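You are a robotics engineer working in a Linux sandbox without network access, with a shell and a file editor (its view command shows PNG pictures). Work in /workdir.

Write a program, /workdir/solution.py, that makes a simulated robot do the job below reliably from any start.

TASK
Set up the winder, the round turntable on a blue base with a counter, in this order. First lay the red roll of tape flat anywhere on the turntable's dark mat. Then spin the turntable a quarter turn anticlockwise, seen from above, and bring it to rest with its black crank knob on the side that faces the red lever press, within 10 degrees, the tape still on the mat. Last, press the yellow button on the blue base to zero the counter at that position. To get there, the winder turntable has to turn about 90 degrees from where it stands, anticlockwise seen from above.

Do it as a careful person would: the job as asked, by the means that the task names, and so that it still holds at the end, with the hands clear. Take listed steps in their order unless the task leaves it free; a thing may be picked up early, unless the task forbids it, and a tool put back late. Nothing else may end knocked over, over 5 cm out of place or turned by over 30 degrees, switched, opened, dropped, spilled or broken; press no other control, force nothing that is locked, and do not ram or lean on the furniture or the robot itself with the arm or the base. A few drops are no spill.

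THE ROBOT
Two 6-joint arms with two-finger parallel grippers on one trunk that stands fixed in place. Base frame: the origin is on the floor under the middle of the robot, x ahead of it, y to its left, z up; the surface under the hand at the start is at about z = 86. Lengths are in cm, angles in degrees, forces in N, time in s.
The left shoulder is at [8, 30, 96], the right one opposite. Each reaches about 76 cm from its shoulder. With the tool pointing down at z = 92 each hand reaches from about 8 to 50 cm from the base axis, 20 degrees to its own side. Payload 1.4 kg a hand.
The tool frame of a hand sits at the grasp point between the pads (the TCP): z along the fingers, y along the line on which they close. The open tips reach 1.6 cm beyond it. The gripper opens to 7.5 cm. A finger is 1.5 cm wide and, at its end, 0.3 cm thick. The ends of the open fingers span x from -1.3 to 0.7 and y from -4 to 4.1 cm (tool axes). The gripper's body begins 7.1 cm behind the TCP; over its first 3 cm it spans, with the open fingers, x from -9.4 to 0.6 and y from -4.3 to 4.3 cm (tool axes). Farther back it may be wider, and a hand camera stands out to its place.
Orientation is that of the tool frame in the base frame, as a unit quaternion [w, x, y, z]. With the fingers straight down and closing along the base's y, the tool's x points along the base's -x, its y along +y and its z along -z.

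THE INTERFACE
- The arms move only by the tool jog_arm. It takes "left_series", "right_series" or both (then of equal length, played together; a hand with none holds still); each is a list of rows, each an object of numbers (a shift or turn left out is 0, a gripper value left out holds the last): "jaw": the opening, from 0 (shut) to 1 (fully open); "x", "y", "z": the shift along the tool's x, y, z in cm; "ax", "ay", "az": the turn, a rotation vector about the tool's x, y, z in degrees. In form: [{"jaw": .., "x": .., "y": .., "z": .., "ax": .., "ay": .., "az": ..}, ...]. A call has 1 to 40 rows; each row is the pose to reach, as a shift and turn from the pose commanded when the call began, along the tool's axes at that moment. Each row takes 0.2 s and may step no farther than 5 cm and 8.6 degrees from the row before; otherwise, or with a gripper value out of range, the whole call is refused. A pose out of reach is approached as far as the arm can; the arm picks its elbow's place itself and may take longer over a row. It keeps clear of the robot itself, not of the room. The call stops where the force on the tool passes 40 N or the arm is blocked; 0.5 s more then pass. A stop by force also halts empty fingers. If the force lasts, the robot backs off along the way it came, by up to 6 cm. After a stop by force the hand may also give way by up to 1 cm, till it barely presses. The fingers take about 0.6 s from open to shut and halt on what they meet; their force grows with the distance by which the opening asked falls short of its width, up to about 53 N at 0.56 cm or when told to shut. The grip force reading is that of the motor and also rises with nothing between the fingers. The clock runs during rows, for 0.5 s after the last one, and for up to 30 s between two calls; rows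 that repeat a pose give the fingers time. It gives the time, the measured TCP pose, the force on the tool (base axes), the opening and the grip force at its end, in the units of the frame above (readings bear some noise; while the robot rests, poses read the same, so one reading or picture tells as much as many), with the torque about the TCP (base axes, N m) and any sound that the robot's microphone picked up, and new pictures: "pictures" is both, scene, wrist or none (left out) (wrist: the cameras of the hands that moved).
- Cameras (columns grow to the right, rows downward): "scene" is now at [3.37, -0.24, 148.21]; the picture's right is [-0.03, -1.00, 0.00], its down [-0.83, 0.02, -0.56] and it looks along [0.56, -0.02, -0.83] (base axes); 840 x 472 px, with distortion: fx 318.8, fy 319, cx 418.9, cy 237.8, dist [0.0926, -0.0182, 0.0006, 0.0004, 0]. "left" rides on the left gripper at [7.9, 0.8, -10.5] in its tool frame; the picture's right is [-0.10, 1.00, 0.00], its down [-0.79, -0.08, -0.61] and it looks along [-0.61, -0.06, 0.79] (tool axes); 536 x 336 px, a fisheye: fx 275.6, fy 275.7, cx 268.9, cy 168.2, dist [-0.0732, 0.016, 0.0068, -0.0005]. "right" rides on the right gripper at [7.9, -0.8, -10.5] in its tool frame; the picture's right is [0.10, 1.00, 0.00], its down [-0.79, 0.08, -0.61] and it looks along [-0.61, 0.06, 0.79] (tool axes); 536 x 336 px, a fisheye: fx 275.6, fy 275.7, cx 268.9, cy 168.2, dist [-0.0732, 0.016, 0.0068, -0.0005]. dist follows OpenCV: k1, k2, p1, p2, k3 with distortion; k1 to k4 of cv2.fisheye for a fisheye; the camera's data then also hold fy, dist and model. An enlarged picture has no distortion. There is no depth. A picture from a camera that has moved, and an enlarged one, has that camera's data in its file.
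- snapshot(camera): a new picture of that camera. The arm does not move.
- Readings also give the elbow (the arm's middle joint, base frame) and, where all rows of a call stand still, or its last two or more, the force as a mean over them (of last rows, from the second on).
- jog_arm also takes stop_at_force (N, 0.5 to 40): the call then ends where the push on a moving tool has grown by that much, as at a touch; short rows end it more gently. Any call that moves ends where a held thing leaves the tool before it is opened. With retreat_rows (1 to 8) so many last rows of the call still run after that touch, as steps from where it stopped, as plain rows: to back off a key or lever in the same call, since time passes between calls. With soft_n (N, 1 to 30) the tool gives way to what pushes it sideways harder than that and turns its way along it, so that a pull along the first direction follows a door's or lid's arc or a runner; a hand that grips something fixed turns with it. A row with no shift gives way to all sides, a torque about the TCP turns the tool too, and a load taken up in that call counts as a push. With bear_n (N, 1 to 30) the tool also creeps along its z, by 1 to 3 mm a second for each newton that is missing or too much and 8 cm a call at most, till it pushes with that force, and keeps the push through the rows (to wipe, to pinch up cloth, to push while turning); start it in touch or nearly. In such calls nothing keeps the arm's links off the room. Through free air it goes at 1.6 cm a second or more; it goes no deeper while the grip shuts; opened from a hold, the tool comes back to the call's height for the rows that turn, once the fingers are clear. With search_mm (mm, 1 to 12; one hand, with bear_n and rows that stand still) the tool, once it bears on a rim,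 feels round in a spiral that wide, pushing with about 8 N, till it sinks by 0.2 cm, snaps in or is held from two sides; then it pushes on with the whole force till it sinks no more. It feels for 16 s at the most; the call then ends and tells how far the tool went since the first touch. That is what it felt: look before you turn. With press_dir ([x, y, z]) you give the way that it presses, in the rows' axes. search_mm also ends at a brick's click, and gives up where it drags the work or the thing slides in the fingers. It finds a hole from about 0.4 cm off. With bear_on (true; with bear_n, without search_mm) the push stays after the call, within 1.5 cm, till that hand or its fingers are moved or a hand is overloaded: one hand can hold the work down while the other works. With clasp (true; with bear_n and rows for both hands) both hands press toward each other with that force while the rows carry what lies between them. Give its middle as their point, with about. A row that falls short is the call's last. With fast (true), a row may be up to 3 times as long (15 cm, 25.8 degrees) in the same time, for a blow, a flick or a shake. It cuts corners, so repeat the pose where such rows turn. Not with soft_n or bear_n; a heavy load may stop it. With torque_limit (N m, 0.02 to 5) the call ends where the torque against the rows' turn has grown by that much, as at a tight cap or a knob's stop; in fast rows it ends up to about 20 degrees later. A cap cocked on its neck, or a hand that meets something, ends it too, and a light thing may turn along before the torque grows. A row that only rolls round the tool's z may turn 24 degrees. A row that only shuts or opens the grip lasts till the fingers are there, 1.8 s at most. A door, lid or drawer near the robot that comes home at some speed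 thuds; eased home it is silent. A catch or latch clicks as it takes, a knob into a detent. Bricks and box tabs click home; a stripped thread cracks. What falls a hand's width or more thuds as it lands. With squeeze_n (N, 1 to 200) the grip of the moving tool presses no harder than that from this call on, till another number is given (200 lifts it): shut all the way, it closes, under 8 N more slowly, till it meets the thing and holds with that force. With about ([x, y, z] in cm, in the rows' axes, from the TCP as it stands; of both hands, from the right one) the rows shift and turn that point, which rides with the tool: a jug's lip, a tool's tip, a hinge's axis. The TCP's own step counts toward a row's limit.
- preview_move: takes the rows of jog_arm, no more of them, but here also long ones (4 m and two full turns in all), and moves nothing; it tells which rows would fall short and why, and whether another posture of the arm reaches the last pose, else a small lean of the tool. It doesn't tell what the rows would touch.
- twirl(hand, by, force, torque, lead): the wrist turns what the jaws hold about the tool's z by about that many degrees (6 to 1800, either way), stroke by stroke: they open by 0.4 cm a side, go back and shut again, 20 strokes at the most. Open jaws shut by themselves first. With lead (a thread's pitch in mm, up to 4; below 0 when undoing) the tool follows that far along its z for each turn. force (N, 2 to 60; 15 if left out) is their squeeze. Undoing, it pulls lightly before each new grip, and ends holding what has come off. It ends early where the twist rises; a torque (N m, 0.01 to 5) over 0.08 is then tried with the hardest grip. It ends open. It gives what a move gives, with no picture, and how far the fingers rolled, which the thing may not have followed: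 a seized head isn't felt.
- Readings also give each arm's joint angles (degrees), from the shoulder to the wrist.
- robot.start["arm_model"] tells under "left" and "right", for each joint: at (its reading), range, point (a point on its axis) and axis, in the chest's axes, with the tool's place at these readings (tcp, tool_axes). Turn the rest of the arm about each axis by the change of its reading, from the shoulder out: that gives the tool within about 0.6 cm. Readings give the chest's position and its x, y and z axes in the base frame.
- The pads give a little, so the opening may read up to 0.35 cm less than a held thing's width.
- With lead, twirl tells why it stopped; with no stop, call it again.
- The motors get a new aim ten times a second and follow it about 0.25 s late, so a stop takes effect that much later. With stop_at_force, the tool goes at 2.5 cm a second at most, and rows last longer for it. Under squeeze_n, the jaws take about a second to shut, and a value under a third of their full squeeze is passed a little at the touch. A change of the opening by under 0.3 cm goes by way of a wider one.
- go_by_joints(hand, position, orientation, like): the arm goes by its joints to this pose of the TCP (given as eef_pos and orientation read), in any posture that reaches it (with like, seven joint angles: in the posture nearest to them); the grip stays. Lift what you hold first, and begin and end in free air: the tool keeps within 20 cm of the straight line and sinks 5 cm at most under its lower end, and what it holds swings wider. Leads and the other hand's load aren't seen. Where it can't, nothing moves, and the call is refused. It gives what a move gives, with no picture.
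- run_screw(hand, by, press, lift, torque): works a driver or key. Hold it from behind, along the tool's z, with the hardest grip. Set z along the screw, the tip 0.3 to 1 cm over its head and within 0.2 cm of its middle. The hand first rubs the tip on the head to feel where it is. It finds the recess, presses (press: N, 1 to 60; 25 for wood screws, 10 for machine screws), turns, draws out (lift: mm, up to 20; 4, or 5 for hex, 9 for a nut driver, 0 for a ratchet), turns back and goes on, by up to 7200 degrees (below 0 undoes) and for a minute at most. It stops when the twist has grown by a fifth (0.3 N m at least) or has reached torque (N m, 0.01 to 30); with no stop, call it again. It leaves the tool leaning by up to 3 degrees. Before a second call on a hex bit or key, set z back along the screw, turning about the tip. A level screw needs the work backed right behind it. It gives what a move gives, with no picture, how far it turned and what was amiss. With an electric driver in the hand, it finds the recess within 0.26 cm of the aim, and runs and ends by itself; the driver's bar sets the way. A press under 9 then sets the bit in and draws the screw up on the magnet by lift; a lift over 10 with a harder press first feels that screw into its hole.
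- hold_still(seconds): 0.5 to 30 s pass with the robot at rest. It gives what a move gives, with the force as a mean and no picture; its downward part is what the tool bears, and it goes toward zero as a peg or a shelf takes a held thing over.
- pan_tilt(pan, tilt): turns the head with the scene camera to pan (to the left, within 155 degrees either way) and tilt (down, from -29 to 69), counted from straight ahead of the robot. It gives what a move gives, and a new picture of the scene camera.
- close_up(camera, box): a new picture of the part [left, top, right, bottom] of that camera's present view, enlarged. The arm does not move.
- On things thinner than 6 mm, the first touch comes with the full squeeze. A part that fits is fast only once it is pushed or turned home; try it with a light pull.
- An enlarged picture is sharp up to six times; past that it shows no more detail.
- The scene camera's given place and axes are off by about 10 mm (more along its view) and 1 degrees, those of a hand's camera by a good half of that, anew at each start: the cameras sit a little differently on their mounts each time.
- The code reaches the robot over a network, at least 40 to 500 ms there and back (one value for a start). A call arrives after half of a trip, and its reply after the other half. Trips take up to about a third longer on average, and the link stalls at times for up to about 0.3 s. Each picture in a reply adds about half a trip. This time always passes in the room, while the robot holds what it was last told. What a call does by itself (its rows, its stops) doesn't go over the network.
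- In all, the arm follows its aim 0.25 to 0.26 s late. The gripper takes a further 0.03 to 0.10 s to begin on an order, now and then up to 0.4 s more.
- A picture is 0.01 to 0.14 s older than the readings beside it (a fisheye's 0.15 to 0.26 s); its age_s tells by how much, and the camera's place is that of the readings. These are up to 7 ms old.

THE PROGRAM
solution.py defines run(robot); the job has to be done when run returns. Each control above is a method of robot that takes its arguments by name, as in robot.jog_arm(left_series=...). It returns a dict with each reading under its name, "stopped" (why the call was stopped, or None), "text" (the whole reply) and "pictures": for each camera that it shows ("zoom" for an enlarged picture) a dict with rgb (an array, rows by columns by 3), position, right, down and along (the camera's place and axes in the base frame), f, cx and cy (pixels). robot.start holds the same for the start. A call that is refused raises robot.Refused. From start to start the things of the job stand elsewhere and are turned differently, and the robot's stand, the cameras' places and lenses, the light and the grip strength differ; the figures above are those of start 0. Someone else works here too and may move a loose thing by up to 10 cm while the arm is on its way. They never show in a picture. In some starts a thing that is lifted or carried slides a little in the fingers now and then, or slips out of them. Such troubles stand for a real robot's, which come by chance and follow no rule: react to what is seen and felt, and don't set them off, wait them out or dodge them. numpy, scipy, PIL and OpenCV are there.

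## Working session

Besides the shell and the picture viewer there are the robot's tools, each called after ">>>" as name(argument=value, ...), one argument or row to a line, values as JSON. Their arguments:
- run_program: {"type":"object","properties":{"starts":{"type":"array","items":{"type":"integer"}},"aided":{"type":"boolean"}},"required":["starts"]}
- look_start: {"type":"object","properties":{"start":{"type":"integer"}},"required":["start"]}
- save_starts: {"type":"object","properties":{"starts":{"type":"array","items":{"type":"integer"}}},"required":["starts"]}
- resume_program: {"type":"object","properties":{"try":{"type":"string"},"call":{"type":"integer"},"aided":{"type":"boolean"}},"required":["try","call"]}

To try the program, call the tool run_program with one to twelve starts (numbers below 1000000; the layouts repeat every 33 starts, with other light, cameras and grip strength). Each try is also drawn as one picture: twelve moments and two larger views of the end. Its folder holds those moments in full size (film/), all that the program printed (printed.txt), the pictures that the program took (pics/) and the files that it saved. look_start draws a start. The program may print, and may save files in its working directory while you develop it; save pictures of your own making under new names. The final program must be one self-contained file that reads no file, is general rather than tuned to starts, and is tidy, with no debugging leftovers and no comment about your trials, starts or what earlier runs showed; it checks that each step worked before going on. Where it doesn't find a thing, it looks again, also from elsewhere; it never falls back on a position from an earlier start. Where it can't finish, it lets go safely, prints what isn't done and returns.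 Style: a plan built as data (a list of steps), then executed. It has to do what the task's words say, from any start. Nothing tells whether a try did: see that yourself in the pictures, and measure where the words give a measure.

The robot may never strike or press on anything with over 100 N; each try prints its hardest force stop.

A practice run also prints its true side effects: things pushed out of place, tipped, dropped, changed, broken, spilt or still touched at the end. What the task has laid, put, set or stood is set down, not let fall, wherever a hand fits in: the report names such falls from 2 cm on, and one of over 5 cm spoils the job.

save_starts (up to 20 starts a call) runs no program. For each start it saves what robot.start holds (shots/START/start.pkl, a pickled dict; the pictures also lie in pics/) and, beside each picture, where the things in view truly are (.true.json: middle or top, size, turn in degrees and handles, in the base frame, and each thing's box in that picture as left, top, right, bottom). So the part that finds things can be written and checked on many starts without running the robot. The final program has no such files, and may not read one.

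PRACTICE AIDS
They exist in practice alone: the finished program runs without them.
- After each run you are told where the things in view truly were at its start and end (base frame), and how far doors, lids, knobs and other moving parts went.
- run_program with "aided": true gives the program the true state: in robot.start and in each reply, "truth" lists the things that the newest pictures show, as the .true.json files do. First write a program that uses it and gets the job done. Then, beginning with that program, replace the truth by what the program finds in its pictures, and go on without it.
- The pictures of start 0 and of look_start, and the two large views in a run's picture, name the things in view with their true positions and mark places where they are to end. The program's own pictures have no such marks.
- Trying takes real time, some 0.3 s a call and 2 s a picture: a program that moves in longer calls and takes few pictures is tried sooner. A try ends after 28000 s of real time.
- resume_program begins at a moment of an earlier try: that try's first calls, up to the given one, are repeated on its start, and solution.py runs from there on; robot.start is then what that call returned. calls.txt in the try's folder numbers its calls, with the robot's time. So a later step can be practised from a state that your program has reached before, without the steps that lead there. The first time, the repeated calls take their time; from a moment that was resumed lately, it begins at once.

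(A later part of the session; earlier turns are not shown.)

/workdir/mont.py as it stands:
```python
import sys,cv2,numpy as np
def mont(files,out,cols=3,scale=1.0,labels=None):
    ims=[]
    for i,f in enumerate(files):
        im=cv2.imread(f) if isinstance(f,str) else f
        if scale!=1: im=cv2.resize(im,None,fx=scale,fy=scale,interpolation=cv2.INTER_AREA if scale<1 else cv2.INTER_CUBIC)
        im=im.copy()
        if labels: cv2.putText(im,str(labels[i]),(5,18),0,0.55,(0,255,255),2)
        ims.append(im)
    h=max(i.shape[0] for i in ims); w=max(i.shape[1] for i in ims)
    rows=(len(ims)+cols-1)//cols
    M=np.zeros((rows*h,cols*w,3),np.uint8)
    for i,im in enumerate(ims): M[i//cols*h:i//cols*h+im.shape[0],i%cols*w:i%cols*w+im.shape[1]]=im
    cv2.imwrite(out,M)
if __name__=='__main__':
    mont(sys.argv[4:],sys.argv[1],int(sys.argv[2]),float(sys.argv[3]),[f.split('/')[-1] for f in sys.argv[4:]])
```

```bash
cd /workdir && wc -l main.py devtail.py && sed -n 1,330p main.py
```

```text
  878 main.py
   63 devtail.py
  941 total
"""Set up the winder: lay the red tape on the mat, turn the table a quarter turn, zero the counter.

The scene camera finds the things and checks each step. The hand's camera measures the fingers
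against the thing just before they touch it, because the arm's readings are not exact enough.
Lengths are in cm, angles in degrees, and poses are 4 x 4 matrices.
"""
from collections import Counter, namedtuple
from itertools import product

import cv2
import numpy as np
from numpy.linalg import inv, norm
from scipy.ndimage import map_coordinates
from scipy.spatial.transform import Rotation

# The winder, in its own frame: origin in the middle of the mat, z up, the counter towards -x.
BENCH_Z = 86.0
MAT_HEIGHT = 5.3
MAT_RADIUS = 11.0
RIM_RADIUS, RIM_TRACK, RIM_Z = 14.3, 12.8, -0.2
SPINDLE_RADIUS, SPINDLE_TOP = 1.1, 7.7
KNOB_ORBIT, KNOB_RADIUS, KNOB_TOP = 13.2, 0.82, 4.55
BUTTON, BUTTON_RADIUS = np.array([-16.1, -3.5, -1.25]), 0.92
COUNTER_CORNERS, COUNTER_TOP = [(-18.5, -6.2), (-9.0, 6.2)], -1.7
QUARTER_TURN = 90.0
TURN_TOLERANCE = 4.0

TAPE_RADIUS, TAPE_CORE, TAPE_HEIGHT = 3.1, 2.02, 1.9
TAPE_ORBIT = 7.2
FLAT = np.cos(np.radians(10))

# The arm, and points of the hand in the tool frame.
ARM_BASE = {"left": np.array([6.0, 30.0, 96.0]), "right": np.array([6.0, -30.0, 96.0])}
SHOULDER_OFFSET, ARM_LENGTH, WRIST_LINK = 2.0, 51.6, 7.4
WRIST = np.array([-4.4, 0.0, -16.6])
TIP = np.array([0.6, 0.0, 1.58])
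FULL_OPENING, CAMERA_RADIUS = 7.5, 1.8
FIRM_GRIP, LOOSE_GRIP = 25, 5
ROW_KEYS, ROW_SECONDS, MAX_ROWS = ("x", "y", "z", "ax", "ay", "az"), 0.2, 40

# The hand leans forward to reach, and may point a little to one side of the arm.
LEANS, SWINGS = range(46, 71, 2), (0, -10, 10, -20, 20)
# Between places the fingertips stay this far from the spindle, and this high over the mat.
KEEP_OFF, CARRY_HEIGHT = 21.0, 2.5
# The arm is soft, so aiming this far below the rim presses on it with a few newtons.
RIM_PRESS = 2.0
UP = np.array([0.0, 0.0, 1.0])


class Setback(Exception):
    """A step did not go as planned and has to be tried again."""


# ---------------------------------------------------------------- geometry

def turn(vector):
    return Rotation.from_rotvec(vector, degrees=True).as_matrix()


def turn_vector(matrix):
    return Rotation.from_matrix(matrix[:3, :3]).as_rotvec(degrees=True)


def frame(position=(0, 0, 0), axes=np.eye(3)):
    pose = np.eye(4)
    pose[:3, :3], pose[:3, 3] = axes, position
    return pose


def offset(six):
    """The pose given by a shift and a rotation vector."""
    return frame(six[:3], turn(six[3:6]))


def carry(pose, points):
    return np.asarray(points, float) @ pose[:3, :3].T + pose[:3, 3]


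def polar(radius, angle, z=0.0):
    return np.array([radius * np.cos(np.radians(angle)), radius * np.sin(np.radians(angle)), z])


def bearing(vector):
    return np.degrees(np.arctan2(vector[1], vector[0]))


def wrap(angle):
    return (angle + 180.0) % 360.0 - 180.0


def ring(radius, z, count=48):
    return np.array([polar(radius, angle, z) for angle in np.arange(count) * 360.0 / count])


def tool_pose(place, heading, lean, point=TIP):
    """The pose that puts a point of the hand at a place, the fingers leaning from down towards heading."""
    axes = turn(heading * UP) @ turn([0.0, 180.0 - lean, 0.0])
    return frame(place - axes @ point, axes)


def drawn_back(pose, back, up):
    return frame(polar(-back, bearing(pose[:3, 2]), up)) @ pose


def between(start, end, share):
    move = inv(start) @ end
    return start @ offset(share * np.r_[move[:3, 3], turn_vector(move)])


def level_distance(one, other):
    return norm(one[:2] - other[:2])


# ---------------------------------------------------------------- pictures

# An outline that shows in one colour channel, higher inside than outside by at least `contrast`.
# Solid shapes are given by points whose hull is seen, the others by the line itself.
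Shape = namedtuple("Shape", "points channel contrast solid")

MAT = Shape(np.r_[ring(MAT_RADIUS, 0.0, 72), ring(MAT_RADIUS, RIM_Z, 72)], "dark", 8, True)
BUTTON_CAP = Shape(np.r_[ring(0.8, 0.0), ring(BUTTON_RADIUS, -0.12), ring(BUTTON_RADIUS, -0.5)] + BUTTON,
                   "yellow", 15, True)
KNOB = Shape(np.r_[ring(KNOB_RADIUS, 1.05), ring(KNOB_RADIUS, KNOB_TOP - 0.3), ring(0.55, KNOB_TOP)]
             + [KNOB_ORBIT, 0, 0], "dark", 4, True)
TAPE_ROLL = Shape(np.r_[ring(TAPE_RADIUS, TAPE_HEIGHT / 2), ring(TAPE_RADIUS, -TAPE_HEIGHT / 2)], "red", 12, True)
TAPE_HOLE = Shape(ring(TAPE_CORE, TAPE_HEIGHT / 2), "not red", 10, True)
FINGER_EDGE = np.array([(-2.55, 0, -1.15), (-1.97, 0, -0.18), (-1.53, 0, 0.45), (-0.48, 0, 1.56), (0.5, 0, 1.57),
                        (0.6, 0.3, 1.55), (0.6, 0.46, 0.63), (0.6, 0.76, -1.05), (0.6, 1.32, -2.46),
                        (0.6, 1.81, -3.62)])


class View:
    """A picture with its camera. `seen` always means the pose of a thing in the camera's frame."""

    def __init__(self, picture):
        axes = Rotation.from_matrix(np.c_[picture["right"], picture["down"], picture["along"]]).as_matrix()
        self.pose = frame(picture["position"], axes)
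        self.focal = np.array([picture["f"], picture.get("fy", picture["f"])])
        self.centre = np.array([picture["cx"], picture["cy"]])
        self.fisheye = picture.get("model") == "fisheye"
        self.distortion = np.array(picture.get("dist", np.zeros(5)), float)
        r, g, b = np.moveaxis(cv2.GaussianBlur(picture["rgb"].astype(np.float32), (0, 0), 0.7), 2, 0)
        red = r - (g + b) / 2
        self.channels = {"dark": -(r + g + b) / 5, "yellow": np.minimum(r, g) - b, "red": red, "not red": -red}
        self.red_mask = (r > 1.6 * np.maximum(g, b)) & (red > 25)

    def project(self, points):
        k = self.distortion
        if self.fisheye:
            off_axis = np.hypot(points[:, 0], points[:, 1]) + 1e-9
            angle = np.arctan2(off_axis, points[:, 2])
            flat = points[:, :2] * (angle * np.polyval([*k[::-1], 1], angle ** 2) / off_axis)[:, None]
        else:
            x, y = np.clip(points[:, :2] / np.maximum(points[:, 2:], 1e-3), -1.8, 1.8).T
            q = x * x + y * y
            gain = np.polyval([k[4], k[1], k[0], 1], q)
            flat = np.c_[x * gain + 2 * k[2] * x * y + k[3] * (q + 2 * x * x),
                         y * gain + 2 * k[3] * x * y + k[2] * (q + 2 * y * y)]
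        return flat * self.focal + self.centre

    def rays(self, pixels):
        undistort = cv2.fisheye.undistortPoints if self.fisheye else cv2.undistortPoints
        flat = undistort(((pixels - self.centre) / self.focal)[:, None], np.eye(3), self.distortion)[:, 0]
        rays = np.c_[flat, np.ones(len(flat))]
        return rays / norm(rays, axis=1, keepdims=True)

    def sample(self, channel, pixels):
        return map_coordinates(self.channels[channel], [pixels[..., 1], pixels[..., 0]], order=1, cval=np.nan)

    def outline(self, seen, shape):
        """Evenly spaced points on a shape's outline, with their pixels and outward normals."""
        points = shape.points
        pixels = self.project(carry(seen, points))
        if shape.solid:
            hull = cv2.convexHull(pixels.astype(np.float32), returnPoints=False).ravel()
            points, pixels = points[np.r_[hull, hull[0]]], pixels[np.r_[hull, hull[0]]]
        length = np.r_[0, np.cumsum(norm(np.diff(pixels, axis=0), axis=1))]
        marks = np.linspace(0, length[-1], int(np.clip(length[-1] / 3, 16, 120)) + 1)
        points = np.stack([np.interp(marks, length, column) for column in points.T], axis=1)
        along = np.diff(self.project(carry(seen, points)), axis=0)
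        points = (points[1:] + points[:-1]) / 2
        normals = np.c_[along[:, 1], -along[:, 0]] / (norm(along, axis=1, keepdims=True) + 1e-9)
        return points, self.project(carry(seen, points)), normals

    def match(self, seen, shape, shifts=np.zeros((1, 2))):
        """How well the outline lies on an edge (-1 to 1), for each shift of it in the picture."""
        _, pixels, normals = self.outline(seen, shape)
        inside, outside = (self.sample(shape.channel, pixels + shifts[:, None] + side * normals) for side in (-2.5, 2.5))
        return np.clip(np.nan_to_num(inside - outside) / (2 * shape.contrast), -1, 1).mean(axis=1)

    def best_shift(self, seen, shapes, reach):
        """The score of the best shift in the picture, and the sideways move in space that gives it."""
        shifts = np.array(list(product(np.arange(-reach, reach + 1, 3.0), repeat=2)))
        scores = sum(self.match(seen, shape, shifts) for shape in shapes)
        middle = carry(seen, np.concatenate([shape.points for shape in shapes]).mean(axis=0, keepdims=True))
        ray = self.rays(self.project(middle) + shifts[scores.argmax()])[0]
        return scores.max(), ray * norm(middle) - middle[0]

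    def edges(self, seen, shape, reach):
        """The edge nearest to each point of the outline, within `reach` pixels."""
        points, pixels, normals = self.outline(seen, shape)
        steps = np.arange(-reach - 1.5, reach + 1.6, 0.5)
        profile = self.sample(shape.channel, pixels[:, None] + normals[:, None] * steps[:, None])
        drop, steps = np.nan_to_num(profile[:, :-4] - profile[:, 4:]), steps[2:-2]
        peak = 1 + (drop * (1 - 0.4 * (steps / reach) ** 2))[:, 1:-1].argmax(axis=1)
        before, at, after = (drop[np.arange(len(peak)), peak + k] for k in (-1, 0, 1))
        distance = steps[peak] + np.clip(0.25 * (before - after) / np.minimum(before - 2 * at + after, -1e-6), -0.5, 0.5)
        found = (at > shape.contrast) & ~np.isnan(profile).any(axis=1)
        return points, pixels + normals * distance[:, None], normals, found

    def fit(self, model, shapes, prior, spread, guess=None, reaches=(10, 6, 4, 3, 2)):
        """Adjust the numbers that `model` turns into a seen pose until the outlines lie on edges.

        Gives the numbers and, for each shape, the share of its outline that was confirmed.
        """
        def misses(numbers, points, edges, normals):
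            return ((self.project(carry(model(numbers), points)) - edges) * normals).sum(axis=1)

        numbers = np.array(prior if guess is None else guess, float)
        trust = 1 / np.square(spread)
        for reach in reaches:
            parts = [self.edges(model(numbers), shape, reach) for shape in shapes]
            *data, found = (np.concatenate(column) for column in zip(*parts))
            for _ in range(3):
                miss = misses(numbers, *data)
                slopes = np.stack([(misses(numbers + step, *data) - miss) / 1e-3
                                   for step in 1e-3 * np.eye(len(numbers))], axis=1)
                weighted = slopes.T * found / (1 + (3 * miss / reach) ** 2) / (reach / 2) ** 2
                numbers = numbers - np.linalg.solve(weighted @ slopes + np.diag(trust),
                                                    weighted @ miss + trust * (numbers - prior))
        return numbers, [np.mean(found & (abs(misses(numbers, *data)) < 1.5)) for *data, found in parts]

    def red_patches(self):
        """Where the tape's middle would be, in the camera's frame, if a red patch were the tape."""
        mask = cv2.morphologyEx(self.red_mask.astype(np.uint8), cv2.MORPH_CLOSE, np.ones((3, 3), np.uint8))
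        places = []
        for contour in cv2.findContours(mask, cv2.RETR_EXTERNAL, cv2.CHAIN_APPROX_NONE)[0]:
            if cv2.contourArea(contour) < 40:
                continue
            # Only the thick part counts, so that a red wire beside the roll does not widen it.
            patch = cv2.drawContours(np.zeros_like(mask), [cv2.approxPolyDP(contour, 0.5, True)], 0, 1, cv2.FILLED)
            width = int(cv2.distanceTransform(patch, cv2.DIST_L2, 3).max() / 2) | 1
            patch = cv2.morphologyEx(patch, cv2.MORPH_OPEN, np.ones((width, width), np.uint8))
            rays = self.rays(cv2.convexHull(cv2.findNonZero(patch))[:, 0].astype(float))
            gaps = norm(rays[:, None] - rays, axis=2)
            middle = rays[list(np.unravel_index(gaps.argmax(), gaps.shape))].sum(axis=0)
            places.append(middle / norm(middle) * 2.06 * TAPE_RADIUS / gaps.max())
        return places

    def knob_angle(self, seen):
        """The knob's bearing from the spindle in the winder's frame, or None if it is hidden."""
        def model(numbers):
            return seen @ frame(axes=turn(numbers[0] * UP))

        def darkness(angle):
            barrel = carry(model([angle]), [(KNOB_ORBIT, 0, z) for z in np.linspace(1.2, KNOB_TOP - 0.5, 6)])
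            return np.nan_to_num(self.sample("dark", self.project(barrel)), nan=-150).mean()

        angles = np.arange(0, 360, 2.0)
        rough = max(angles, key=lambda angle: self.match(model([angle]), KNOB)[0] + darkness(angle) / 50)
        (angle,), (share,) = self.fit(model, [KNOB], [rough], [3.0], reaches=(5, 3, 2))
        return angle if share > 0.4 else None


# ---------------------------------------------------------------- the head

Tape = namedtuple("Tape", "place axis")


class Head:
    """The scene camera. Its mount error is learnt from the winder, which stands level on the bench."""

    GAZES = [(0, 48), (25, 42), (-25, 42), (0, 62)]

    def __init__(self, robot):
        self.robot = robot
        self.correction = np.eye(4)

    def views(self):
        """Pictures of the bench, from one gaze after another."""
        for pan, tilt in self.GAZES:
            yield View(self.robot.pan_tilt(pan=pan, tilt=tilt)["pictures"]["scene"])

    def seen(self, view, pose):
        return inv(view.pose @ self.correction) @ pose

    def enlarge(self, view, place, radius):
        pixels = view.project(carry(self.seen(view, frame(place)), np.r_[ring(radius, -4), ring(radius, 4)]))
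        height, width = view.red_mask.shape
        box = np.clip(np.r_[pixels.min(axis=0), pixels.max(axis=0)], 0, [width, height] * 2)
        if min(box[2:] - box[:2]) < 20:
            return view
        return View(self.robot.close_up(camera="scene", box=[int(side) for side in box])["pictures"]["zoom"])

    def dark_disc(self, view):
        """The place at the mat's height that looks most like a dark disc inside a light ring."""
        places = np.array(list(product(np.arange(35, 105.0), np.arange(-60, 60.0), [BENCH_Z + MAT_HEIGHT])))
        inner, outer = (view.sample("dark", view.project(carry(self.seen(view, np.eye(4)), (
            places[:, None] + ring(radius, 0, 24)).reshape(-1, 3)))) for radius in (9.3, 12.7))
        votes = np.clip(np.nan_to_num(np.log((outer - 5) / (inner - 5))) / 0.4, -1, 1)
        return places[votes.reshape(len(places), -1).mean(axis=1).argmax()]

    def measure_winder(self, view):
        """The winder's pose, the knob's angle and the enlarged picture that shows them, or None."""
        place = self.dark_disc(view)
        zoom = self.enlarge(view, place, 19.0)

        def winder(numbers):
            return frame([*numbers[6:8], place[2]], turn(numbers[8] * UP))

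        def model(numbers):
            return inv(zoom.pose @ offset(numbers)) @ winder(numbers)

        spread = [1.0] * 3 + [1.0] * 3 + [10.0, 10.0, 30.0]
        prior = np.r_[np.zeros(6), place[:2], 0.0]
        guess = np.r_[self.correction[:3, 3], turn_vector(self.correction), prior[6:]]
        guess, _ = zoom.fit(model, [MAT], prior, spread, guess, reaches=(20, 14, 8, 4))
        yaws = np.arange(-180, 180, 1.5)
        caps = np.array([carry(model(np.r_[guess[:8], yaw]), BUTTON) for yaw in yaws])
        yellow = np.nan_to_num(zoom.sample("yellow", zoom.project(caps)))
        prior[8] = guess[8] = yaws[np.convolve(yellow, np.ones(5), "same").argmax()]
        numbers, shares = zoom.fit(model, [MAT, BUTTON_CAP], prior, spread, guess)
        knob = zoom.knob_angle(model(numbers)) if min(shares) > 0.45 else None
        if knob is None:
            return None
        self.correction = offset(numbers)
        return winder(numbers), knob, zoom

    def barest(self, places):
        """Of places on the bench, the one whose surroundings look the most even."""
```

```bash
cd /workdir && sed -n 330,900p main.py
```

```text
        """Of places on the bench, the one whose surroundings look the most even."""
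        view = next(self.views())
        disc = np.concatenate([ring(radius, -TAPE_HEIGHT / 2) for radius in np.arange(1, 8.0)])

        def clutter(place):
            return np.nan_to_num(view.sample("dark", view.project(carry(self.seen(view, frame(place)), disc)))).std()

        return min(places, key=clutter)

    def find_tape(self, view, winder):
        """The red roll wherever it lies, stands or leans, or None."""
        camera = view.pose @ self.correction
        best_share, tape = 0.7, None
        for patch in view.red_patches():
            ray = camera[:3, :3] @ patch / norm(patch)
            for axis in [UP] + [polar(1, angle) for angle in range(0, 180, 30)]:
                rest = TAPE_HEIGHT / 2 if axis is UP else TAPE_RADIUS
                place = camera[:3, 3] + ray * (winder[2, 3] + rest - camera[2, 3]) / ray[2]
                if norm((place - winder[:3, 3])[:2]) > RIM_RADIUS:
                    place = camera[:3, 3] + ray * (BENCH_Z + rest - camera[2, 3]) / ray[2]
                if not 0.7 < norm(place - camera[:3, 3]) / norm(patch) < 1.25 or norm(place[:2]) > 95:
                    continue
                axes = turn(90 * np.cross(UP, axis if axis @ ray < 0 else -axis))

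                def model(numbers):
                    return inv(camera) @ frame(place) @ offset(numbers) @ frame(axes=axes)

                numbers, shares = view.fit(model, [TAPE_ROLL, TAPE_HOLE], np.zeros(6), [3, 3, 1, 8, 8, 8],
                                           reaches=(6, 4, 2))
                if np.mean(shares) > best_share:
                    pose = camera @ model(numbers)
                    best_share, tape = np.mean(shares), Tape(pose[:3, 3], pose[:3, 2])
                if axis is UP and np.mean(shares) > 0.85:
                    break
        return tape


# ---------------------------------------------------------------- the hands

class Hand:
    """One arm. Poses are where the hand truly is; `error` says how that differs from the readings."""

    def __init__(self, robot, side):
        self.robot, self.side, self.base = robot, side, ARM_BASE[side]
        self.sign = 1 if side == "left" else -1
        self.error = np.zeros(6)
        self.sounds = []
        self.note(robot.start)
        self.aim = self.reading
        self.stated_mount = inv(self.reading) @ View(robot.start["pictures"][side]).pose
        self.mount = None
        self.taken_from = None

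    def note(self, reply):
        w, *xyz = reply[self.side + "_orientation"]
        self.reading = frame(reply[self.side + "_eef_pos"], Rotation.from_quat([*xyz, w]).as_matrix())
        self.opening = reply[self.side + "_width"]
        self.sounds.append(str(reply.get("heard")))

    def true(self, reading, error):
        return frame(error[:3]) @ reading @ frame(WRIST, turn(error[3:6])) @ frame(-WRIST)

    def as_read(self, pose):
        return frame(-self.error[:3]) @ pose @ frame(WRIST, turn(-self.error[3:])) @ frame(-WRIST)

    @property
    def pose(self):
        return self.true(self.reading, self.error)

    @property
    def tip(self):
        return carry(self.pose, TIP)

    @property
    def holding(self):
        return self.taken_from is not None

    def heading_to(self, place):
        return bearing(place - self.base)

    def reaches(self, pose, margin=0.6):
        reading = self.as_read(pose)
        wrist = carry(reading, WRIST) - self.base
        outward = polar(1, bearing(wrist))
        link = outward * (reading[:3, 2] @ outward) + UP * reading[2, 2]
        return norm(wrist - WRIST_LINK * link / norm(link) - SHOULDER_OFFSET * outward) < ARM_LENGTH - margin

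    # -- moving

    def jog(self, rows, **options):
        reply = self.robot.jog_arm(**{self.side + "_series": rows}, **options)
        self.note(reply)
        # Rows count from the pose last commanded, which the robot resets when it stops or falls short.
        if reply["stopped"]:
            self.aim = self.reading
        elif "out of reach" in reply["text"]:
            self.aim = frame(self.aim[:3, 3], self.reading[:3, :3])
            self.check_aim(3.0)
        if self.holding and self.opening < 1.6 * TAPE_RADIUS:
            self.taken_from = None
            raise Setback("the tape slipped out of the fingers")
        if reply["stopped"]:
            raise Setback(f"the {self.side} arm was stopped: {reply['stopped']}")

    def check_aim(self, allowed):
        """Take the reading for the commanded pose where the two differ by more than the joints' lag."""
        lag = inv(self.aim) @ self.reading
        if max(norm(lag[:3, 3]), norm(turn_vector(lag))) > allowed:
            self.aim = self.reading

    def follow(self, path, speed=15.0, **options):
        """Aim at the poses in turn, in straight lines, with a gentle start and end."""
        aims = [self.aim] + [self.as_read(pose) for pose in path]
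        legs = [inv(start) @ end for start, end in zip(aims, aims[1:])]
        clock = np.cumsum([0] + [max(norm(leg[:3, 3]) / speed, norm(turn_vector(leg)) / 25, 1e-6) for leg in legs])
        count = int(np.ceil(1.25 * clock[-1] / ROW_SECONDS)) + 1
        even = np.r_[1:count + 1, count] / count
        ticks = clock[-1] * (even - 0.25 * np.sin(2 * np.pi * even) / (2 * np.pi))
        marks = np.minimum(np.interp(ticks, clock, range(len(aims))), len(legs) - 1e-9)
        steps = [between(aims[int(mark)], aims[int(mark) + 1], mark % 1) for mark in marks]
        for first in range(0, len(steps), MAX_ROWS):
            moves = [inv(self.aim) @ step for step in steps[first:first + MAX_ROWS]]
            self.aim = self.aim @ moves[-1]
            rows = [dict(zip(ROW_KEYS, map(float, np.r_[move[:3, 3], turn_vector(move)]))) for move in moves]
            self.jog(rows, **options)

    def go(self, *path, speed=15.0):
        """Follow a path through free air and make sure that the hand got to its end."""
        self.follow(path, speed)
        miss = norm(self.pose[:3, 3] - path[-1][:3, 3])
        if miss > 3.0:
            raise Setback(f"the {self.side} hand stays {miss:.1f} cm short of its goal")

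    def lower(self, pose):
        """Come down on a pose slowly. The last bit makes up for the joints' lag, which is steady by then."""
        near = drawn_back(pose, 0.3, 1.2)
        self.go(near, speed=4.0)
        lag = np.clip(near[:3, 3] - self.pose[:3, 3], [-0.6, -0.6, -1.3], 0.6)
        self.go(frame(lag) @ pose, speed=2.0)
        return lag

    def press(self, pose, depth, **options):
        """Aim below a surface. The soft wrist would skid forward on it, so the aim also draws back."""
        self.follow([drawn_back(pose, 0.2 * depth, -depth)], speed=2.5, **options)

    def rise(self, height):
        """Lift the fingertips to a height, drawing back no more than the arm's reach demands."""
        up = height - self.tip[2] + 0.8
        if up > 1.0:
            poses = [drawn_back(self.pose, back, up) for back in np.arange(0, 12, 0.25)]
            self.go(next((pose for pose in poses if self.reaches(pose, 0.5)), poses[-1]), speed=5.0)

    def grip(self, opening):
        self.taken_from = None
        self.jog([{"jaw": opening / FULL_OPENING}] * 3, squeeze_n=FIRM_GRIP)

    def parked(self, swing=15):
        return tool_pose(self.base + polar(21, self.sign * swing, 6.0), self.sign * swing, 25)

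    def is_parked(self):
        return level_distance(self.tip, self.base) < 26 and self.tip[2] > BENCH_Z + 10

    # -- seeing

    def look(self):
        view = View(self.robot.snapshot(camera=self.side)["pictures"][self.side])
        self.reading = view.pose @ inv(self.stated_mount)
        return view

    def calibrate(self):
        """Find how the camera sits on the hand from the outline of the fingers."""
        view = self.look()
        edge = FINGER_EDGE + [0, self.opening / 2, 0]
        fingers = [Shape(edge, "dark", 10, False), Shape(edge[::-1] * [1, -1, 1], "dark", 10, False)]
        seen = inv(self.stated_mount)
        _, shift = view.best_shift(seen, fingers, 36)
        numbers, shares = view.fit(lambda six: offset(six) @ seen, fingers, np.zeros(6), [0.4] * 6,
                                   np.r_[shift, 0, 0, 0], reaches=(8, 5, 3, 2))
        if min(shares) > 0.6:
            self.mount = inv(offset(numbers) @ seen)

    def seen(self, pose, error):
        return inv(self.true(self.reading, error) @ self.mount) @ pose

    def sight_winder(self, winder):
        """Correct the hand's pose by a picture of the winder."""
        view, shapes = self.look(), [MAT, BUTTON_CAP]
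        camera = (self.pose @ self.mount)[:3, :3]
        for sizes in ([0], [0, -1, 1]):
            guesses = []
            for nearer, pitch, roll in product(sizes, repeat=3):
                guess = self.error + np.r_[2.0 * nearer * camera[:, 2], 0.0, 3.0 * pitch, 4.0 * roll]
                score, shift = view.best_shift(self.seen(winder, guess), shapes, 48)
                guesses.append((score, guess - np.r_[camera @ shift, 0, 0, 0]))
            guesses.sort(key=lambda guess: -guess[0])
            fits = [view.fit(lambda six: self.seen(winder, six), shapes, self.error, [2.0] * 3 + [3.0] * 3, guess)
                    for _, guess in guesses[:5]]
            error, shares = max(fits, key=lambda fit: sum(fit[1]))
            if min(shares) > 0.55:
                self.error = error
                return
        raise Setback(f"the {self.side} camera does not show the winder clearly")

    def sight_tape(self, place):
        """The middle of the tape that lies flat near a place."""
        view, camera = self.look(), self.pose @ self.mount
        patches = [carry(camera, patch) for patch in view.red_patches()]
        fits = [view.fit(lambda six: inv(camera) @ offset(six), [TAPE_ROLL, TAPE_HOLE], np.r_[patch, 0, 0, 0], [3] * 6)
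                for patch in patches if norm(patch - place) < 15 and abs(patch[2] - place[2]) < 4]
        numbers, shares = max(fits, key=lambda fit: sum(fit[1]), default=(None, [0, 0]))
        if min(shares) < 0.5:
            raise Setback(f"the {self.side} camera does not show the tape lying where it was")
        return numbers[:3]

    def sight_held_tape(self):
        """The middle of the held tape in the tool frame."""
        patches = [carry(self.mount, patch) for patch in self.look().red_patches()]
        middle = min(patches, key=norm, default=None)
        if middle is None or norm(middle) > 4.0:
            raise Setback("the tape does not show between the fingers")
        return middle * [1, 0, 1]

    # -- room

    def clearance(self, pose, opening, winder, knob):
        """The least gap on the way in to a pose: of the camera to anything, of the fingers to what tops their tips."""
        widths = [(opening / 2 + np.interp(z, [-5.5, -1, 1.6], [2.5, 0.8, 0.3]), z) for z in np.arange(1.6, -8.5, -1)]
        hand = [(0.6, y, z) for width, z in widths + [(4.3, -10)] for y in np.linspace(-width, width, 7)]
        stalk = np.linspace([-1.5, 0, -12.5], self.stated_mount[:3, 3], 9)
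        points = np.array([carry(inv(winder) @ drawn_back(pose, back, min(2 * back, 3.0)), np.r_[hand, stalk])
                           for back in np.arange(0, 13, 1.5)])
        flat, heights = points[..., :2], points[..., 2]
        tops = np.array([KNOB_TOP, SPINDLE_TOP, RIM_Z, BUTTON[2], COUNTER_TOP, -MAT_HEIGHT])
        beside = np.array([norm(flat - polar(KNOB_ORBIT, knob)[:2], axis=2) - KNOB_RADIUS,
                           norm(flat, axis=2) - SPINDLE_RADIUS, norm(flat, axis=2) - RIM_RADIUS,
                           norm(flat - BUTTON[:2], axis=2) - BUTTON_RADIUS,
                           norm(flat - np.clip(flat, *COUNTER_CORNERS), axis=2), np.zeros_like(heights)])
        gaps = np.hypot(np.maximum(beside, 0), np.maximum(heights - tops[:, None, None], 0))
        return min(gaps[..., -1].min() - CAMERA_RADIUS, gaps[tops > heights[0, 0] + 0.4].min(initial=np.inf))


# ---------------------------------------------------------------- the job

Stance = namedtuple("Stance", "cost poses")


def best(stances):
    return min(filter(None, stances), key=lambda stance: stance.cost, default=None)


class Job:
    """What is known about the bench, and the steps that work on it."""

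    def __init__(self, robot):
        self.robot = robot
        self.head = Head(robot)
        self.hands = [Hand(robot, side) for side in ("left", "right")]
        self.hand = None
        self.winder = self.knob = self.goal = self.tape = None
        self.zeroed = False

    @property
    def pivot(self):
        return self.winder[:3, 3]

    # -- getting ready and looking

    def get_ready(self):
        for hand in self.hands:
            if hand.mount is None:
                hand.calibrate()
            hand.rise(BENCH_Z + 7)
            hand.go(hand.parked())
            if hand.mount is None:
                hand.calibrate()

    def inspect(self):
        """Measure the knob and the tape in the winder's frame; look elsewhere and move the arms if one is hidden."""
        self.knob = self.tape = None
        for swing in (None, 50):
            for hand in self.hands if swing else []:
                hand.go(hand.parked(swing))
            for view in self.head.views():
                views = [view]
                if self.knob is None:
                    measured = self.head.measure_winder(view)
                    if measured is None:
                        continue
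                    winder, self.knob, zoom = measured
                    views.insert(0, zoom)
                if self.winder is None:
                    self.winder, self.goal = winder, self.knob + QUARTER_TURN
                    self.hand = min(self.hands, key=lambda hand: norm(self.pivot - hand.base))
                tape = next(filter(None, (self.head.find_tape(view, winder) for view in views)), None)
                if tape:
                    self.tape = Tape(carry(inv(winder), tape.place), tape.axis @ winder[:3, :3])
                    return

    def face_winder(self, hand):
        """Hold a hand in front of the winder and measure from there where it truly is."""
        distance = max(24.0, level_distance(self.pivot, hand.base) - 57.0)
        for side_step, lean in ((0, 46), (-10, 40), (10, 52)):
            heading = hand.heading_to(self.pivot) + side_step * hand.sign
            self.travel(hand, tool_pose(self.pivot + polar(-distance, heading, 8.5), heading, lean))
            try:
                return hand.sight_winder(self.winder)
            except Setback as trouble:
                failure = trouble
        raise failure

    # -- checks

    def is_ready(self):
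        return self.knob is not None and all(hand.mount is not None for hand in self.hands)

    def tape_lies_within(self, radius):
        return (self.tape is not None and abs(self.tape.axis[2]) > FLAT and self.tape.place[2] > 0
                and norm(self.tape.place[:2]) < radius)

    def tape_is_on_mat(self):
        return self.tape_lies_within(MAT_RADIUS - TAPE_RADIUS + 0.2)

    def knob_faces_press(self):
        return self.knob is not None and abs(wrap(self.goal - self.knob)) < TURN_TOLERANCE

    def counter_is_zeroed(self):
        return self.zeroed

    # -- moving about the winder

    def travel(self, hand, pose):
        """Go to a pose; the hand leaves and enters the winder's surroundings only along its heading."""
        path = []
        for share in np.linspace(0, 1, 7):
            via = between(hand.true(hand.aim, hand.error), pose, share)
            while level_distance(carry(via, TIP), self.pivot) < KEEP_OFF:
                via = drawn_back(via, 0.5, 0)
            path.append(via)
        hand.go(*path, pose)

    def withdraw(self):
        """Bring the hands clear, higher up if they meet something; a held tape first goes back to its place."""
        for height, hand in product((CARRY_HEIGHT, KNOB_TOP + 2, SPINDLE_TOP + 2), self.hands):
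            try:
                if hand.holding:
                    hand.rise(self.pivot[2] + height)
                    self.set_down(hand, hand.taken_from)
                if not hand.is_parked():
                    hand.rise(self.pivot[2] + height)
                    self.travel(hand, hand.parked())
                    hand.check_aim(1.5)
            except Setback as trouble:
                print(f"While withdrawing: {trouble}.")

    def stance(self, hand, places, opening, point=TIP, knob_turn=0.0, leans=LEANS):
        """The best way to hold a point of the hand at places, one after another; None if there is none."""
        stances = []
        for swing in SWINGS:
            heading = hand.heading_to(np.mean(places, axis=0)) + swing
            for lean in leans:
                poses = [tool_pose(place, heading, lean, point) for place in places]
                if all(hand.reaches(pose) for pose in poses):
                    gap = min(hand.clearance(pose, opening, self.winder, self.knob + turned)
                              for pose, turned in zip(poses, np.linspace(0, knob_turn, len(poses))))
                    if gap > 1.0:
                        stances.append(Stance(lean + abs(swing) / 5 - 4 * min(gap, 2.0), poses))
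                    break
        return best(stances)

    # -- the tape

    def grasp(self, hand, middle):
        """The pose with the open fingers on both sides of the lying tape, or None if out of reach."""
        underside = middle - TAPE_HEIGHT / 2 * UP
        misread = max(BENCH_Z - underside[2], 0.0) * UP
        stance = self.stance(hand, [underside + misread + 0.2 * UP], FULL_OPENING)
        return stance and frame(-misread) @ stance.poses[0]

    def pick_up(self, hand, middle):
        """Close in on the tape, looking again at each stop in case it has been moved, and lift it."""
        hand.grip(FULL_OPENING)
        settled = 0
        for _ in range(6):
            pose = self.grasp(hand, middle)
            if pose is None:
                raise Setback(f"the {hand.side} hand cannot get at the tape")
            if settled == 2:
                break
            if settled:
                hand.go(drawn_back(pose, 2.5, 3.2), speed=6.0)
            else:
                self.travel(hand, drawn_back(pose, 5.0, 6.0))
            previous, middle = middle, hand.sight_tape(middle)
            settled = settled + 1 if norm(middle - previous) < (3.0, 1.5)[settled] else 0
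        else:
            raise Setback("the tape does not stay in one place")
        hand.lower(pose)
        hand.grip(0.0)
        if not 1.8 * TAPE_RADIUS < hand.opening < 2.15 * TAPE_RADIUS:
            hand.grip(FULL_OPENING)
            raise Setback("the fingers did not close across the tape")
        hand.taken_from = pose
        hand.rise(self.pivot[2] + CARRY_HEIGHT)

    def set_down(self, hand, pose):
        """Lower the tape until it touches, and let it settle flat in a loose grip before letting go."""
        self.travel(hand, drawn_back(pose, 1.5, 3.5))
        hand.lower(pose)
        hand.press(pose, 1.0, squeeze_n=LOOSE_GRIP)
        hand.grip(FULL_OPENING)
        hand.rise(hand.tip[2] + 3.0)

    def spot_on_mat(self, held):
        """The pose that lays the held tape on the mat, beside the knob, as far in as the arm can reach."""
        nearest = bearing(carry(inv(self.winder), self.hand.base))
        for radius in (TAPE_ORBIT, 7.8, 8.6, 9.4, 10.2):
            spots = [polar(radius, nearest + aside, TAPE_HEIGHT / 2) for aside in range(-72, 73, 6)]
            stance = best(self.stance(self.hand, [spot], FULL_OPENING, held) for spot in carry(self.winder, spots))
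            if stance:
                return stance.poses[0]
        raise Setback("no spot on the mat is within reach")

    def carry_to_mat(self, middle):
        hand = self.hand
        self.pick_up(hand, middle)
        self.travel(hand, drawn_back(self.spot_on_mat(hand.sight_held_tape()), 14.0, 3.5))
        self.set_down(hand, self.spot_on_mat(hand.sight_held_tape()))

    def pass_over(self, middle):
        """Have the other hand bring the tape to a bare place in front of the winder."""
        helper, = (hand for hand in self.hands if hand is not self.hand)
        self.withdraw()
        places = carry(self.winder, list(product((-28, -32, -36), range(-12, 13, 4), [TAPE_HEIGHT / 2 - MAT_HEIGHT])))
        place = self.head.barest([place for place in places
                                  if all(level_distance(place, hand.base) < 60 for hand in self.hands)] or places)
        self.face_winder(helper)
        self.pick_up(helper, middle)
        stance = self.stance(helper, [place], FULL_OPENING, helper.sight_held_tape())
        if stance is None:
            raise Setback("there is no place to pass the tape over")
        self.set_down(helper, stance.poses[0])

    def push_in(self, middle):
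        """Slide a tape that overhangs the mat's edge inwards with the shut fingertips."""
        hand = self.hand
        way = level_distance(middle, self.pivot) - TAPE_ORBIT
        inward = bearing(self.pivot - middle)
        stance = best(self.stance(hand, [middle + polar(along - TAPE_RADIUS - 0.4, inward + aside, 0.6 - TAPE_HEIGHT / 2)
                                         for along in (-1.5, way)], 0.0) for aside in (0, -20, 20))
        if stance is None:
            raise Setback("the tape's outer side is out of reach")
        start, end = stance.poses
        hand.grip(0.0)
        self.travel(hand, drawn_back(start, 1.5, 3.5))
        lag = hand.lower(start)
        hand.go(frame(lag) @ end, speed=2.0)
        hand.go(frame(lag) @ start, speed=4.0)

    def lay_tape(self):
        if self.tape is None:
            raise Setback("the tape is nowhere to be seen")
        self.face_winder(self.hand)
        middle = carry(self.winder, self.tape.place)
        if self.tape_lies_within(RIM_RADIUS):
            self.push_in(middle)
        elif self.grasp(self.hand, middle) is None:
            self.pass_over(middle)
        else:
            self.carry_to_mat(middle)

    # -- the turntable

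    def stroke(self, angle):
        """Poses that draw the fingertips along the rim through an angle, or through a part of it."""
        nearest = bearing(carry(inv(self.winder), self.hand.base))
        for part in (angle, angle / 2, angle / 4):
            arcs = [[polar(RIM_TRACK, nearest + aside + share * part, RIM_Z) for share in np.linspace(-0.5, 0.5, 7)]
                    for aside in (0, -8, 8, -16, 16, -30, 30)]
            stance = best(self.stance(self.hand, arc, 0.0, knob_turn=part) for arc in carry(self.winder, arcs))
            if stance:
                return stance.poses
        raise Setback("no stretch of the rim is within reach")

    def turn_table(self):
        """Lead the table round with the shut fingertips on its rim, and hold it still before they lift off."""
        hand = self.hand
        hand.grip(0.0)
        self.face_winder(hand)
        poses = self.stroke(wrap(self.goal - self.knob))
        self.travel(hand, drawn_back(poses[0], 1.5, 3.5))
        hand.lower(poses[0])
        hand.press(poses[0], RIM_PRESS)
        hand.follow([drawn_back(pose, 0.2 * RIM_PRESS, -RIM_PRESS) for pose in poses[1:]], speed=4.0)
        hand.rise(hand.tip[2] + 3.0)

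    # -- the button

    def press_button(self):
        """Set the shut fingertips on the button and push harder and harder until it clicks."""
        hand = self.hand
        hand.grip(0.0)
        self.face_winder(hand)
        button = carry(self.winder, BUTTON)
        stance = self.stance(hand, [button + polar(-0.2, hand.heading_to(button))], 0.0, leans=range(40, 56, 2))
        if stance is None:
            raise Setback("the button is out of reach")
        pose, = stance.poses
        self.travel(hand, drawn_back(pose, 1.5, 3.5))
        hand.sight_winder(self.winder)
        hand.sounds.clear()
        hand.lower(pose)
        for depth in (1.7, 2.4, 3.1, 3.8):
            hand.press(pose, depth)
            if "click" in " ".join(hand.sounds):
                hand.press(pose, depth + 0.7)
                self.zeroed = True
                return
        raise Setback("the button did not click")


Step = namedtuple("Step", "aim act check tries")

PLAN = [
    Step("find the winder with the hands ready", Job.get_ready, Job.is_ready, 2),
    Step("lay the tape flat on the mat", Job.lay_tape, Job.tape_is_on_mat, 8),
    Step("turn the knob a quarter turn, to the press", Job.turn_table, Job.knob_faces_press, 6),
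    Step("press the yellow button", Job.press_button, Job.counter_is_zeroed, 3),
]


def run(robot):
    job = Job(robot)
    tries = Counter()
    while True:
        open_steps = [step for step in PLAN if not step.check(job)]
        if not open_steps:
            print("Done.")
            return
        step = open_steps[0]
        if tries[step] == step.tries:
            print("Not done: " + "; ".join(step.aim for step in open_steps) + ".")
            return
        tries[step] += 1
        job.zeroed = False
        for action in (step.act, Job.withdraw, Job.inspect):
            try:
                action(job)
            except (Setback, robot.Refused) as trouble:
                print(f"While trying to {step.aim}: {trouble}.")
```

```bash
cd /workdir && cat devtail.py && cat t9.py && cat shot.py && cat t12.py && ls runs
```

```text
# ---- development logging (not part of the final program)
import pickle as _pickle, sys as _sys, traceback as _tb, time as _time
np.set_printoptions(precision=2, suppress=True, linewidth=170)
_run = run
_NOTES = open('notes.txt', 'w')
def _note(*a): print(*a, file=_NOTES, flush=True)
class _Log:
    def __init__(s, robot):
        s._r = robot; s.start = robot.start; s.Refused = robot.Refused
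        if 'left' not in (s.start.get('pictures') or {}) or 'left_eef_pos' not in s.start or s.start['t'] > 0:
            s.start = dict(robot.hold_still(seconds=0.5)); s.start['pictures'] = {c: robot.snapshot(camera=c)['pictures'][c] for c in ('left', 'right')}
            s.resumed = True
        else: s.resumed = False
        s.log = [('start', {}, s.start)]
    def __getattr__(s, n):
        f = getattr(s._r, n)
        def g(**k):
            r = f(**k); s.log.append((n, k, r))
            if n == 'jog_arm':
                side = 'left' if 'left_series' in k else 'right'; rows = k[side + '_series']
                extra = [l for l in r['text'].split('\n') if not l.startswith(('t:', 'left_', 'right_', 'chest', 'head', 'left joints', 'right joints'))]
                _note('  #%d' % (len(s.log) - 1), r['t'], side[0], len(rows), r[side + '_eef_pos'], 'F', r[side + '_contact_force'], 'w', r[side + '_width'], 'el', r[side + '_joint angles'][3], r['stopped'] or '', *extra)
            else: _note('  #%d' % (len(s.log) - 1), n, *k.values())
            return r
        return g
_FITS = []
def _trace(cls, name, show):
    if not hasattr(cls, name): return
    f = getattr(cls, name)
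    def g(self, *a, **k):
        _FITS.clear(); t0 = _time.process_time()
        try: r = f(self, *a, **k)
        except Setback as e: _note(name, 'SETBACK', e, _best(6), _best(8)); raise
        _note(name, *show(self, a, r), '(%.1fs)' % (_time.process_time() - t0)); return r
    setattr(cls, name, g)
_lean = lambda p: (p[:3, 3], 'head %.1f lean %.1f' % (bearing(p[:3, 2]), np.degrees(np.arccos(-p[2, 2]))))
_fit = View.fit
def _fit2(self, *a, **k):
    r = _fit(self, *a, **k); _FITS.append(r); return r
View.fit = _fit2
def _best(n):
    c = [f for f in _FITS if len(f[0]) == n]
    return np.array(max(c, key=lambda f: sum(f[1]))[1]) if c else None
_r1 = lambda x: None if x is None else round(float(x), 1)
_trace(Hand, 'sight_winder', lambda s, a, r: (s.error, _best(6), *_lean(s.pose)))
_trace(Hand, 'sight_tape', lambda s, a, r: (_best(6), 'tape', r))
_trace(Hand, 'sight_held_tape', lambda s, a, r: (r,))
_trace(Hand, 'sight_button', lambda s, a, r: (r, 'tip', s.tip, [(f[0], np.array(f[1])) for f in _FITS]))
_trace(Hand, 'lower', lambda s, a, r: (*_lean(a[0]), 'miss', s.pose[:3, 3] - a[0][:3, 3], 'tip', s.tip))
_trace(Hand, 'press', lambda s, a, r: ('tip', s.tip, 'aim', carry(s.true(s.aim, s.error), TIP)))
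_trace(Job, 'spot_on_mat', lambda s, a, r: (*_lean(r), 'spot', carry(inv(s.winder) @ r, a[0]), 'gap', _r1(s.hand.clearance(r, 7.5, s.winder, s.knob))))
_trace(Job, 'stroke', lambda s, a, r: (_r1(a[0]), *_lean(r[0]), 'from', _r1(bearing(carry(inv(s.winder) @ r[0], TIP))), 'to', _r1(bearing(carry(inv(s.winder) @ r[-1], TIP)))))
def _insp(s, a, r):
    if _ROBOT.resumed and s.goal is not None: s.goal = 270.0
    return (None if s.winder is None else (s.pivot, _r1(bearing(s.winder[:3, 0]))), 'knob', _r1(s.knob), _best(1), 'tape', *(s.tape or ()), s.tape and _r1(norm(s.tape.place[:2])), _best(6))
_trace(Job, 'inspect', _insp)
def run(robot):
    global _ROBOT
    _ROBOT = rb = _Log(robot)
    try: _run(rb)
    finally: _pickle.dump(rb.log, open('log.pkl', 'wb'))
import pickle,cv2,numpy as np,sys
import main as M
from mont import mont
class R:
    def __init__(s,z): s.z=z
    def close_up(s,**k): return s.z
ims=[]
for run in sys.argv[1:]:
    log=pickle.load(open(f'runs/{run}/log.pkl','rb'))
    for i,(n,k,r) in enumerate(log):
        if n=='close_up':
            H=M.Head(R(r)); v=M.View(log[i-1][2]['pictures']['scene'])
            W,knob,z=H.measure_winder(v)
            seen=H.seen(z,W)@M.frame(axes=M.turn(knob*M.UP))
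            pts,e,nr,f=z.edges(seen,M.KNOB,2); _,px,_=z.outline(seen,M.KNOB)
            im=np.ascontiguousarray(r['pictures']['zoom']['rgb'][:,:,::-1]); c=px.mean(0).astype(int)
            S=4; crop=cv2.resize(im[c[1]-55:c[1]+55,c[0]-40:c[0]+40],None,fx=S,fy=S,interpolation=cv2.INTER_CUBIC)
            crop=np.clip(crop*1.8,0,255).astype(np.uint8)
            for p,ok in zip(px,f): cv2.circle(crop,tuple(((p-c+[40,55]+.5)*S).astype(int)),1,(0,255,0) if ok else (0,0,255),-1)
            ims.append(crop)
mont(ims[:8],'v/a.png',4,1)
import pickle,sys,cv2,numpy as np
from mont import mont
# usage: shot.py out cols scale run:call ...
ims=[];lab=[]
for a in sys.argv[4:]:
    run,calls=a.split(':'); log=pickle.load(open(f'runs/{run}/log.pkl','rb'))
    for c in calls.split(','):
        p=list(log[int(c)][2]['pictures'].values())[0]; ims.append(np.ascontiguousarray(p['rgb'][:,:,::-1])); lab.append(run+':'+c)
mont(ims,sys.argv[1],int(sys.argv[2]),float(sys.argv[3]),lab)
from main import *
import pickle,types,time
np.set_printoptions(precision=1,suppress=True,linewidth=170)
st=pickle.load(open('shots/0/start.pkl','rb'))
job=Job(types.SimpleNamespace(start=st))
for piv in [(77,-17),(77,-7),(82,-12),(82,-17),(77,3),(77,13)]:
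  for ex,pitch in [(0,0),(-2,-6),(2,6),(-3,-6),(-2,0)]:
    job.winder=frame([*piv,91.3]); job.knob=180.
    h=job.hand=min(job.hands,key=lambda h:norm(job.pivot-h.base)); h.error=np.array([ex,0,0,0,pitch,0.])
    held=np.array([0.4,0,1.25]); t=time.time()
    try:
        p=job.spot_on_mat(held); sp=carry(inv(job.winder)@p,held)
        out='spot r %.1f at %.0f head %.0f (arm %.0f) lean %.0f gap %.1f'%(norm(sp[:2]),bearing(sp)%360,bearing(p[:3,2]),h.heading_to(job.pivot),np.degrees(np.arccos(-p[2,2])),h.clearance(p,7.5,job.winder,180))
    except Setback as e: out=str(e)
    t1=time.time()-t; t=time.time()
    try:
        ps=job.stroke(90.); p=ps[0]
        out+=' | stroke %.0f..%.0f head %.0f lean %.0f'%(bearing(carry(inv(job.winder)@ps[0],TIP))%360,bearing(carry(inv(job.winder)@ps[-1],TIP))%360,bearing(p[:3,2]),np.degrees(np.arccos(-p[2,2])))
    except Setback as e: out+=' | '+str(e)
    print(piv,ex,pitch,out,'%.1fs %.1fs'%(t1,time.time()-t))
003_start0
004_start0
004_start2
004_start7
005_start2
006_start3
007_start3
008_start3
009_start3
010_start2
011_start0
011_start15
011_start17
011_start21
011_start25
011_start4
011_start5
011_start7
012_start0
012_start15
012_start2
012_start25
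012_start4
012_start5
013_start25
013_start5
014_start0
014_start25
014_start4
015_start4
```

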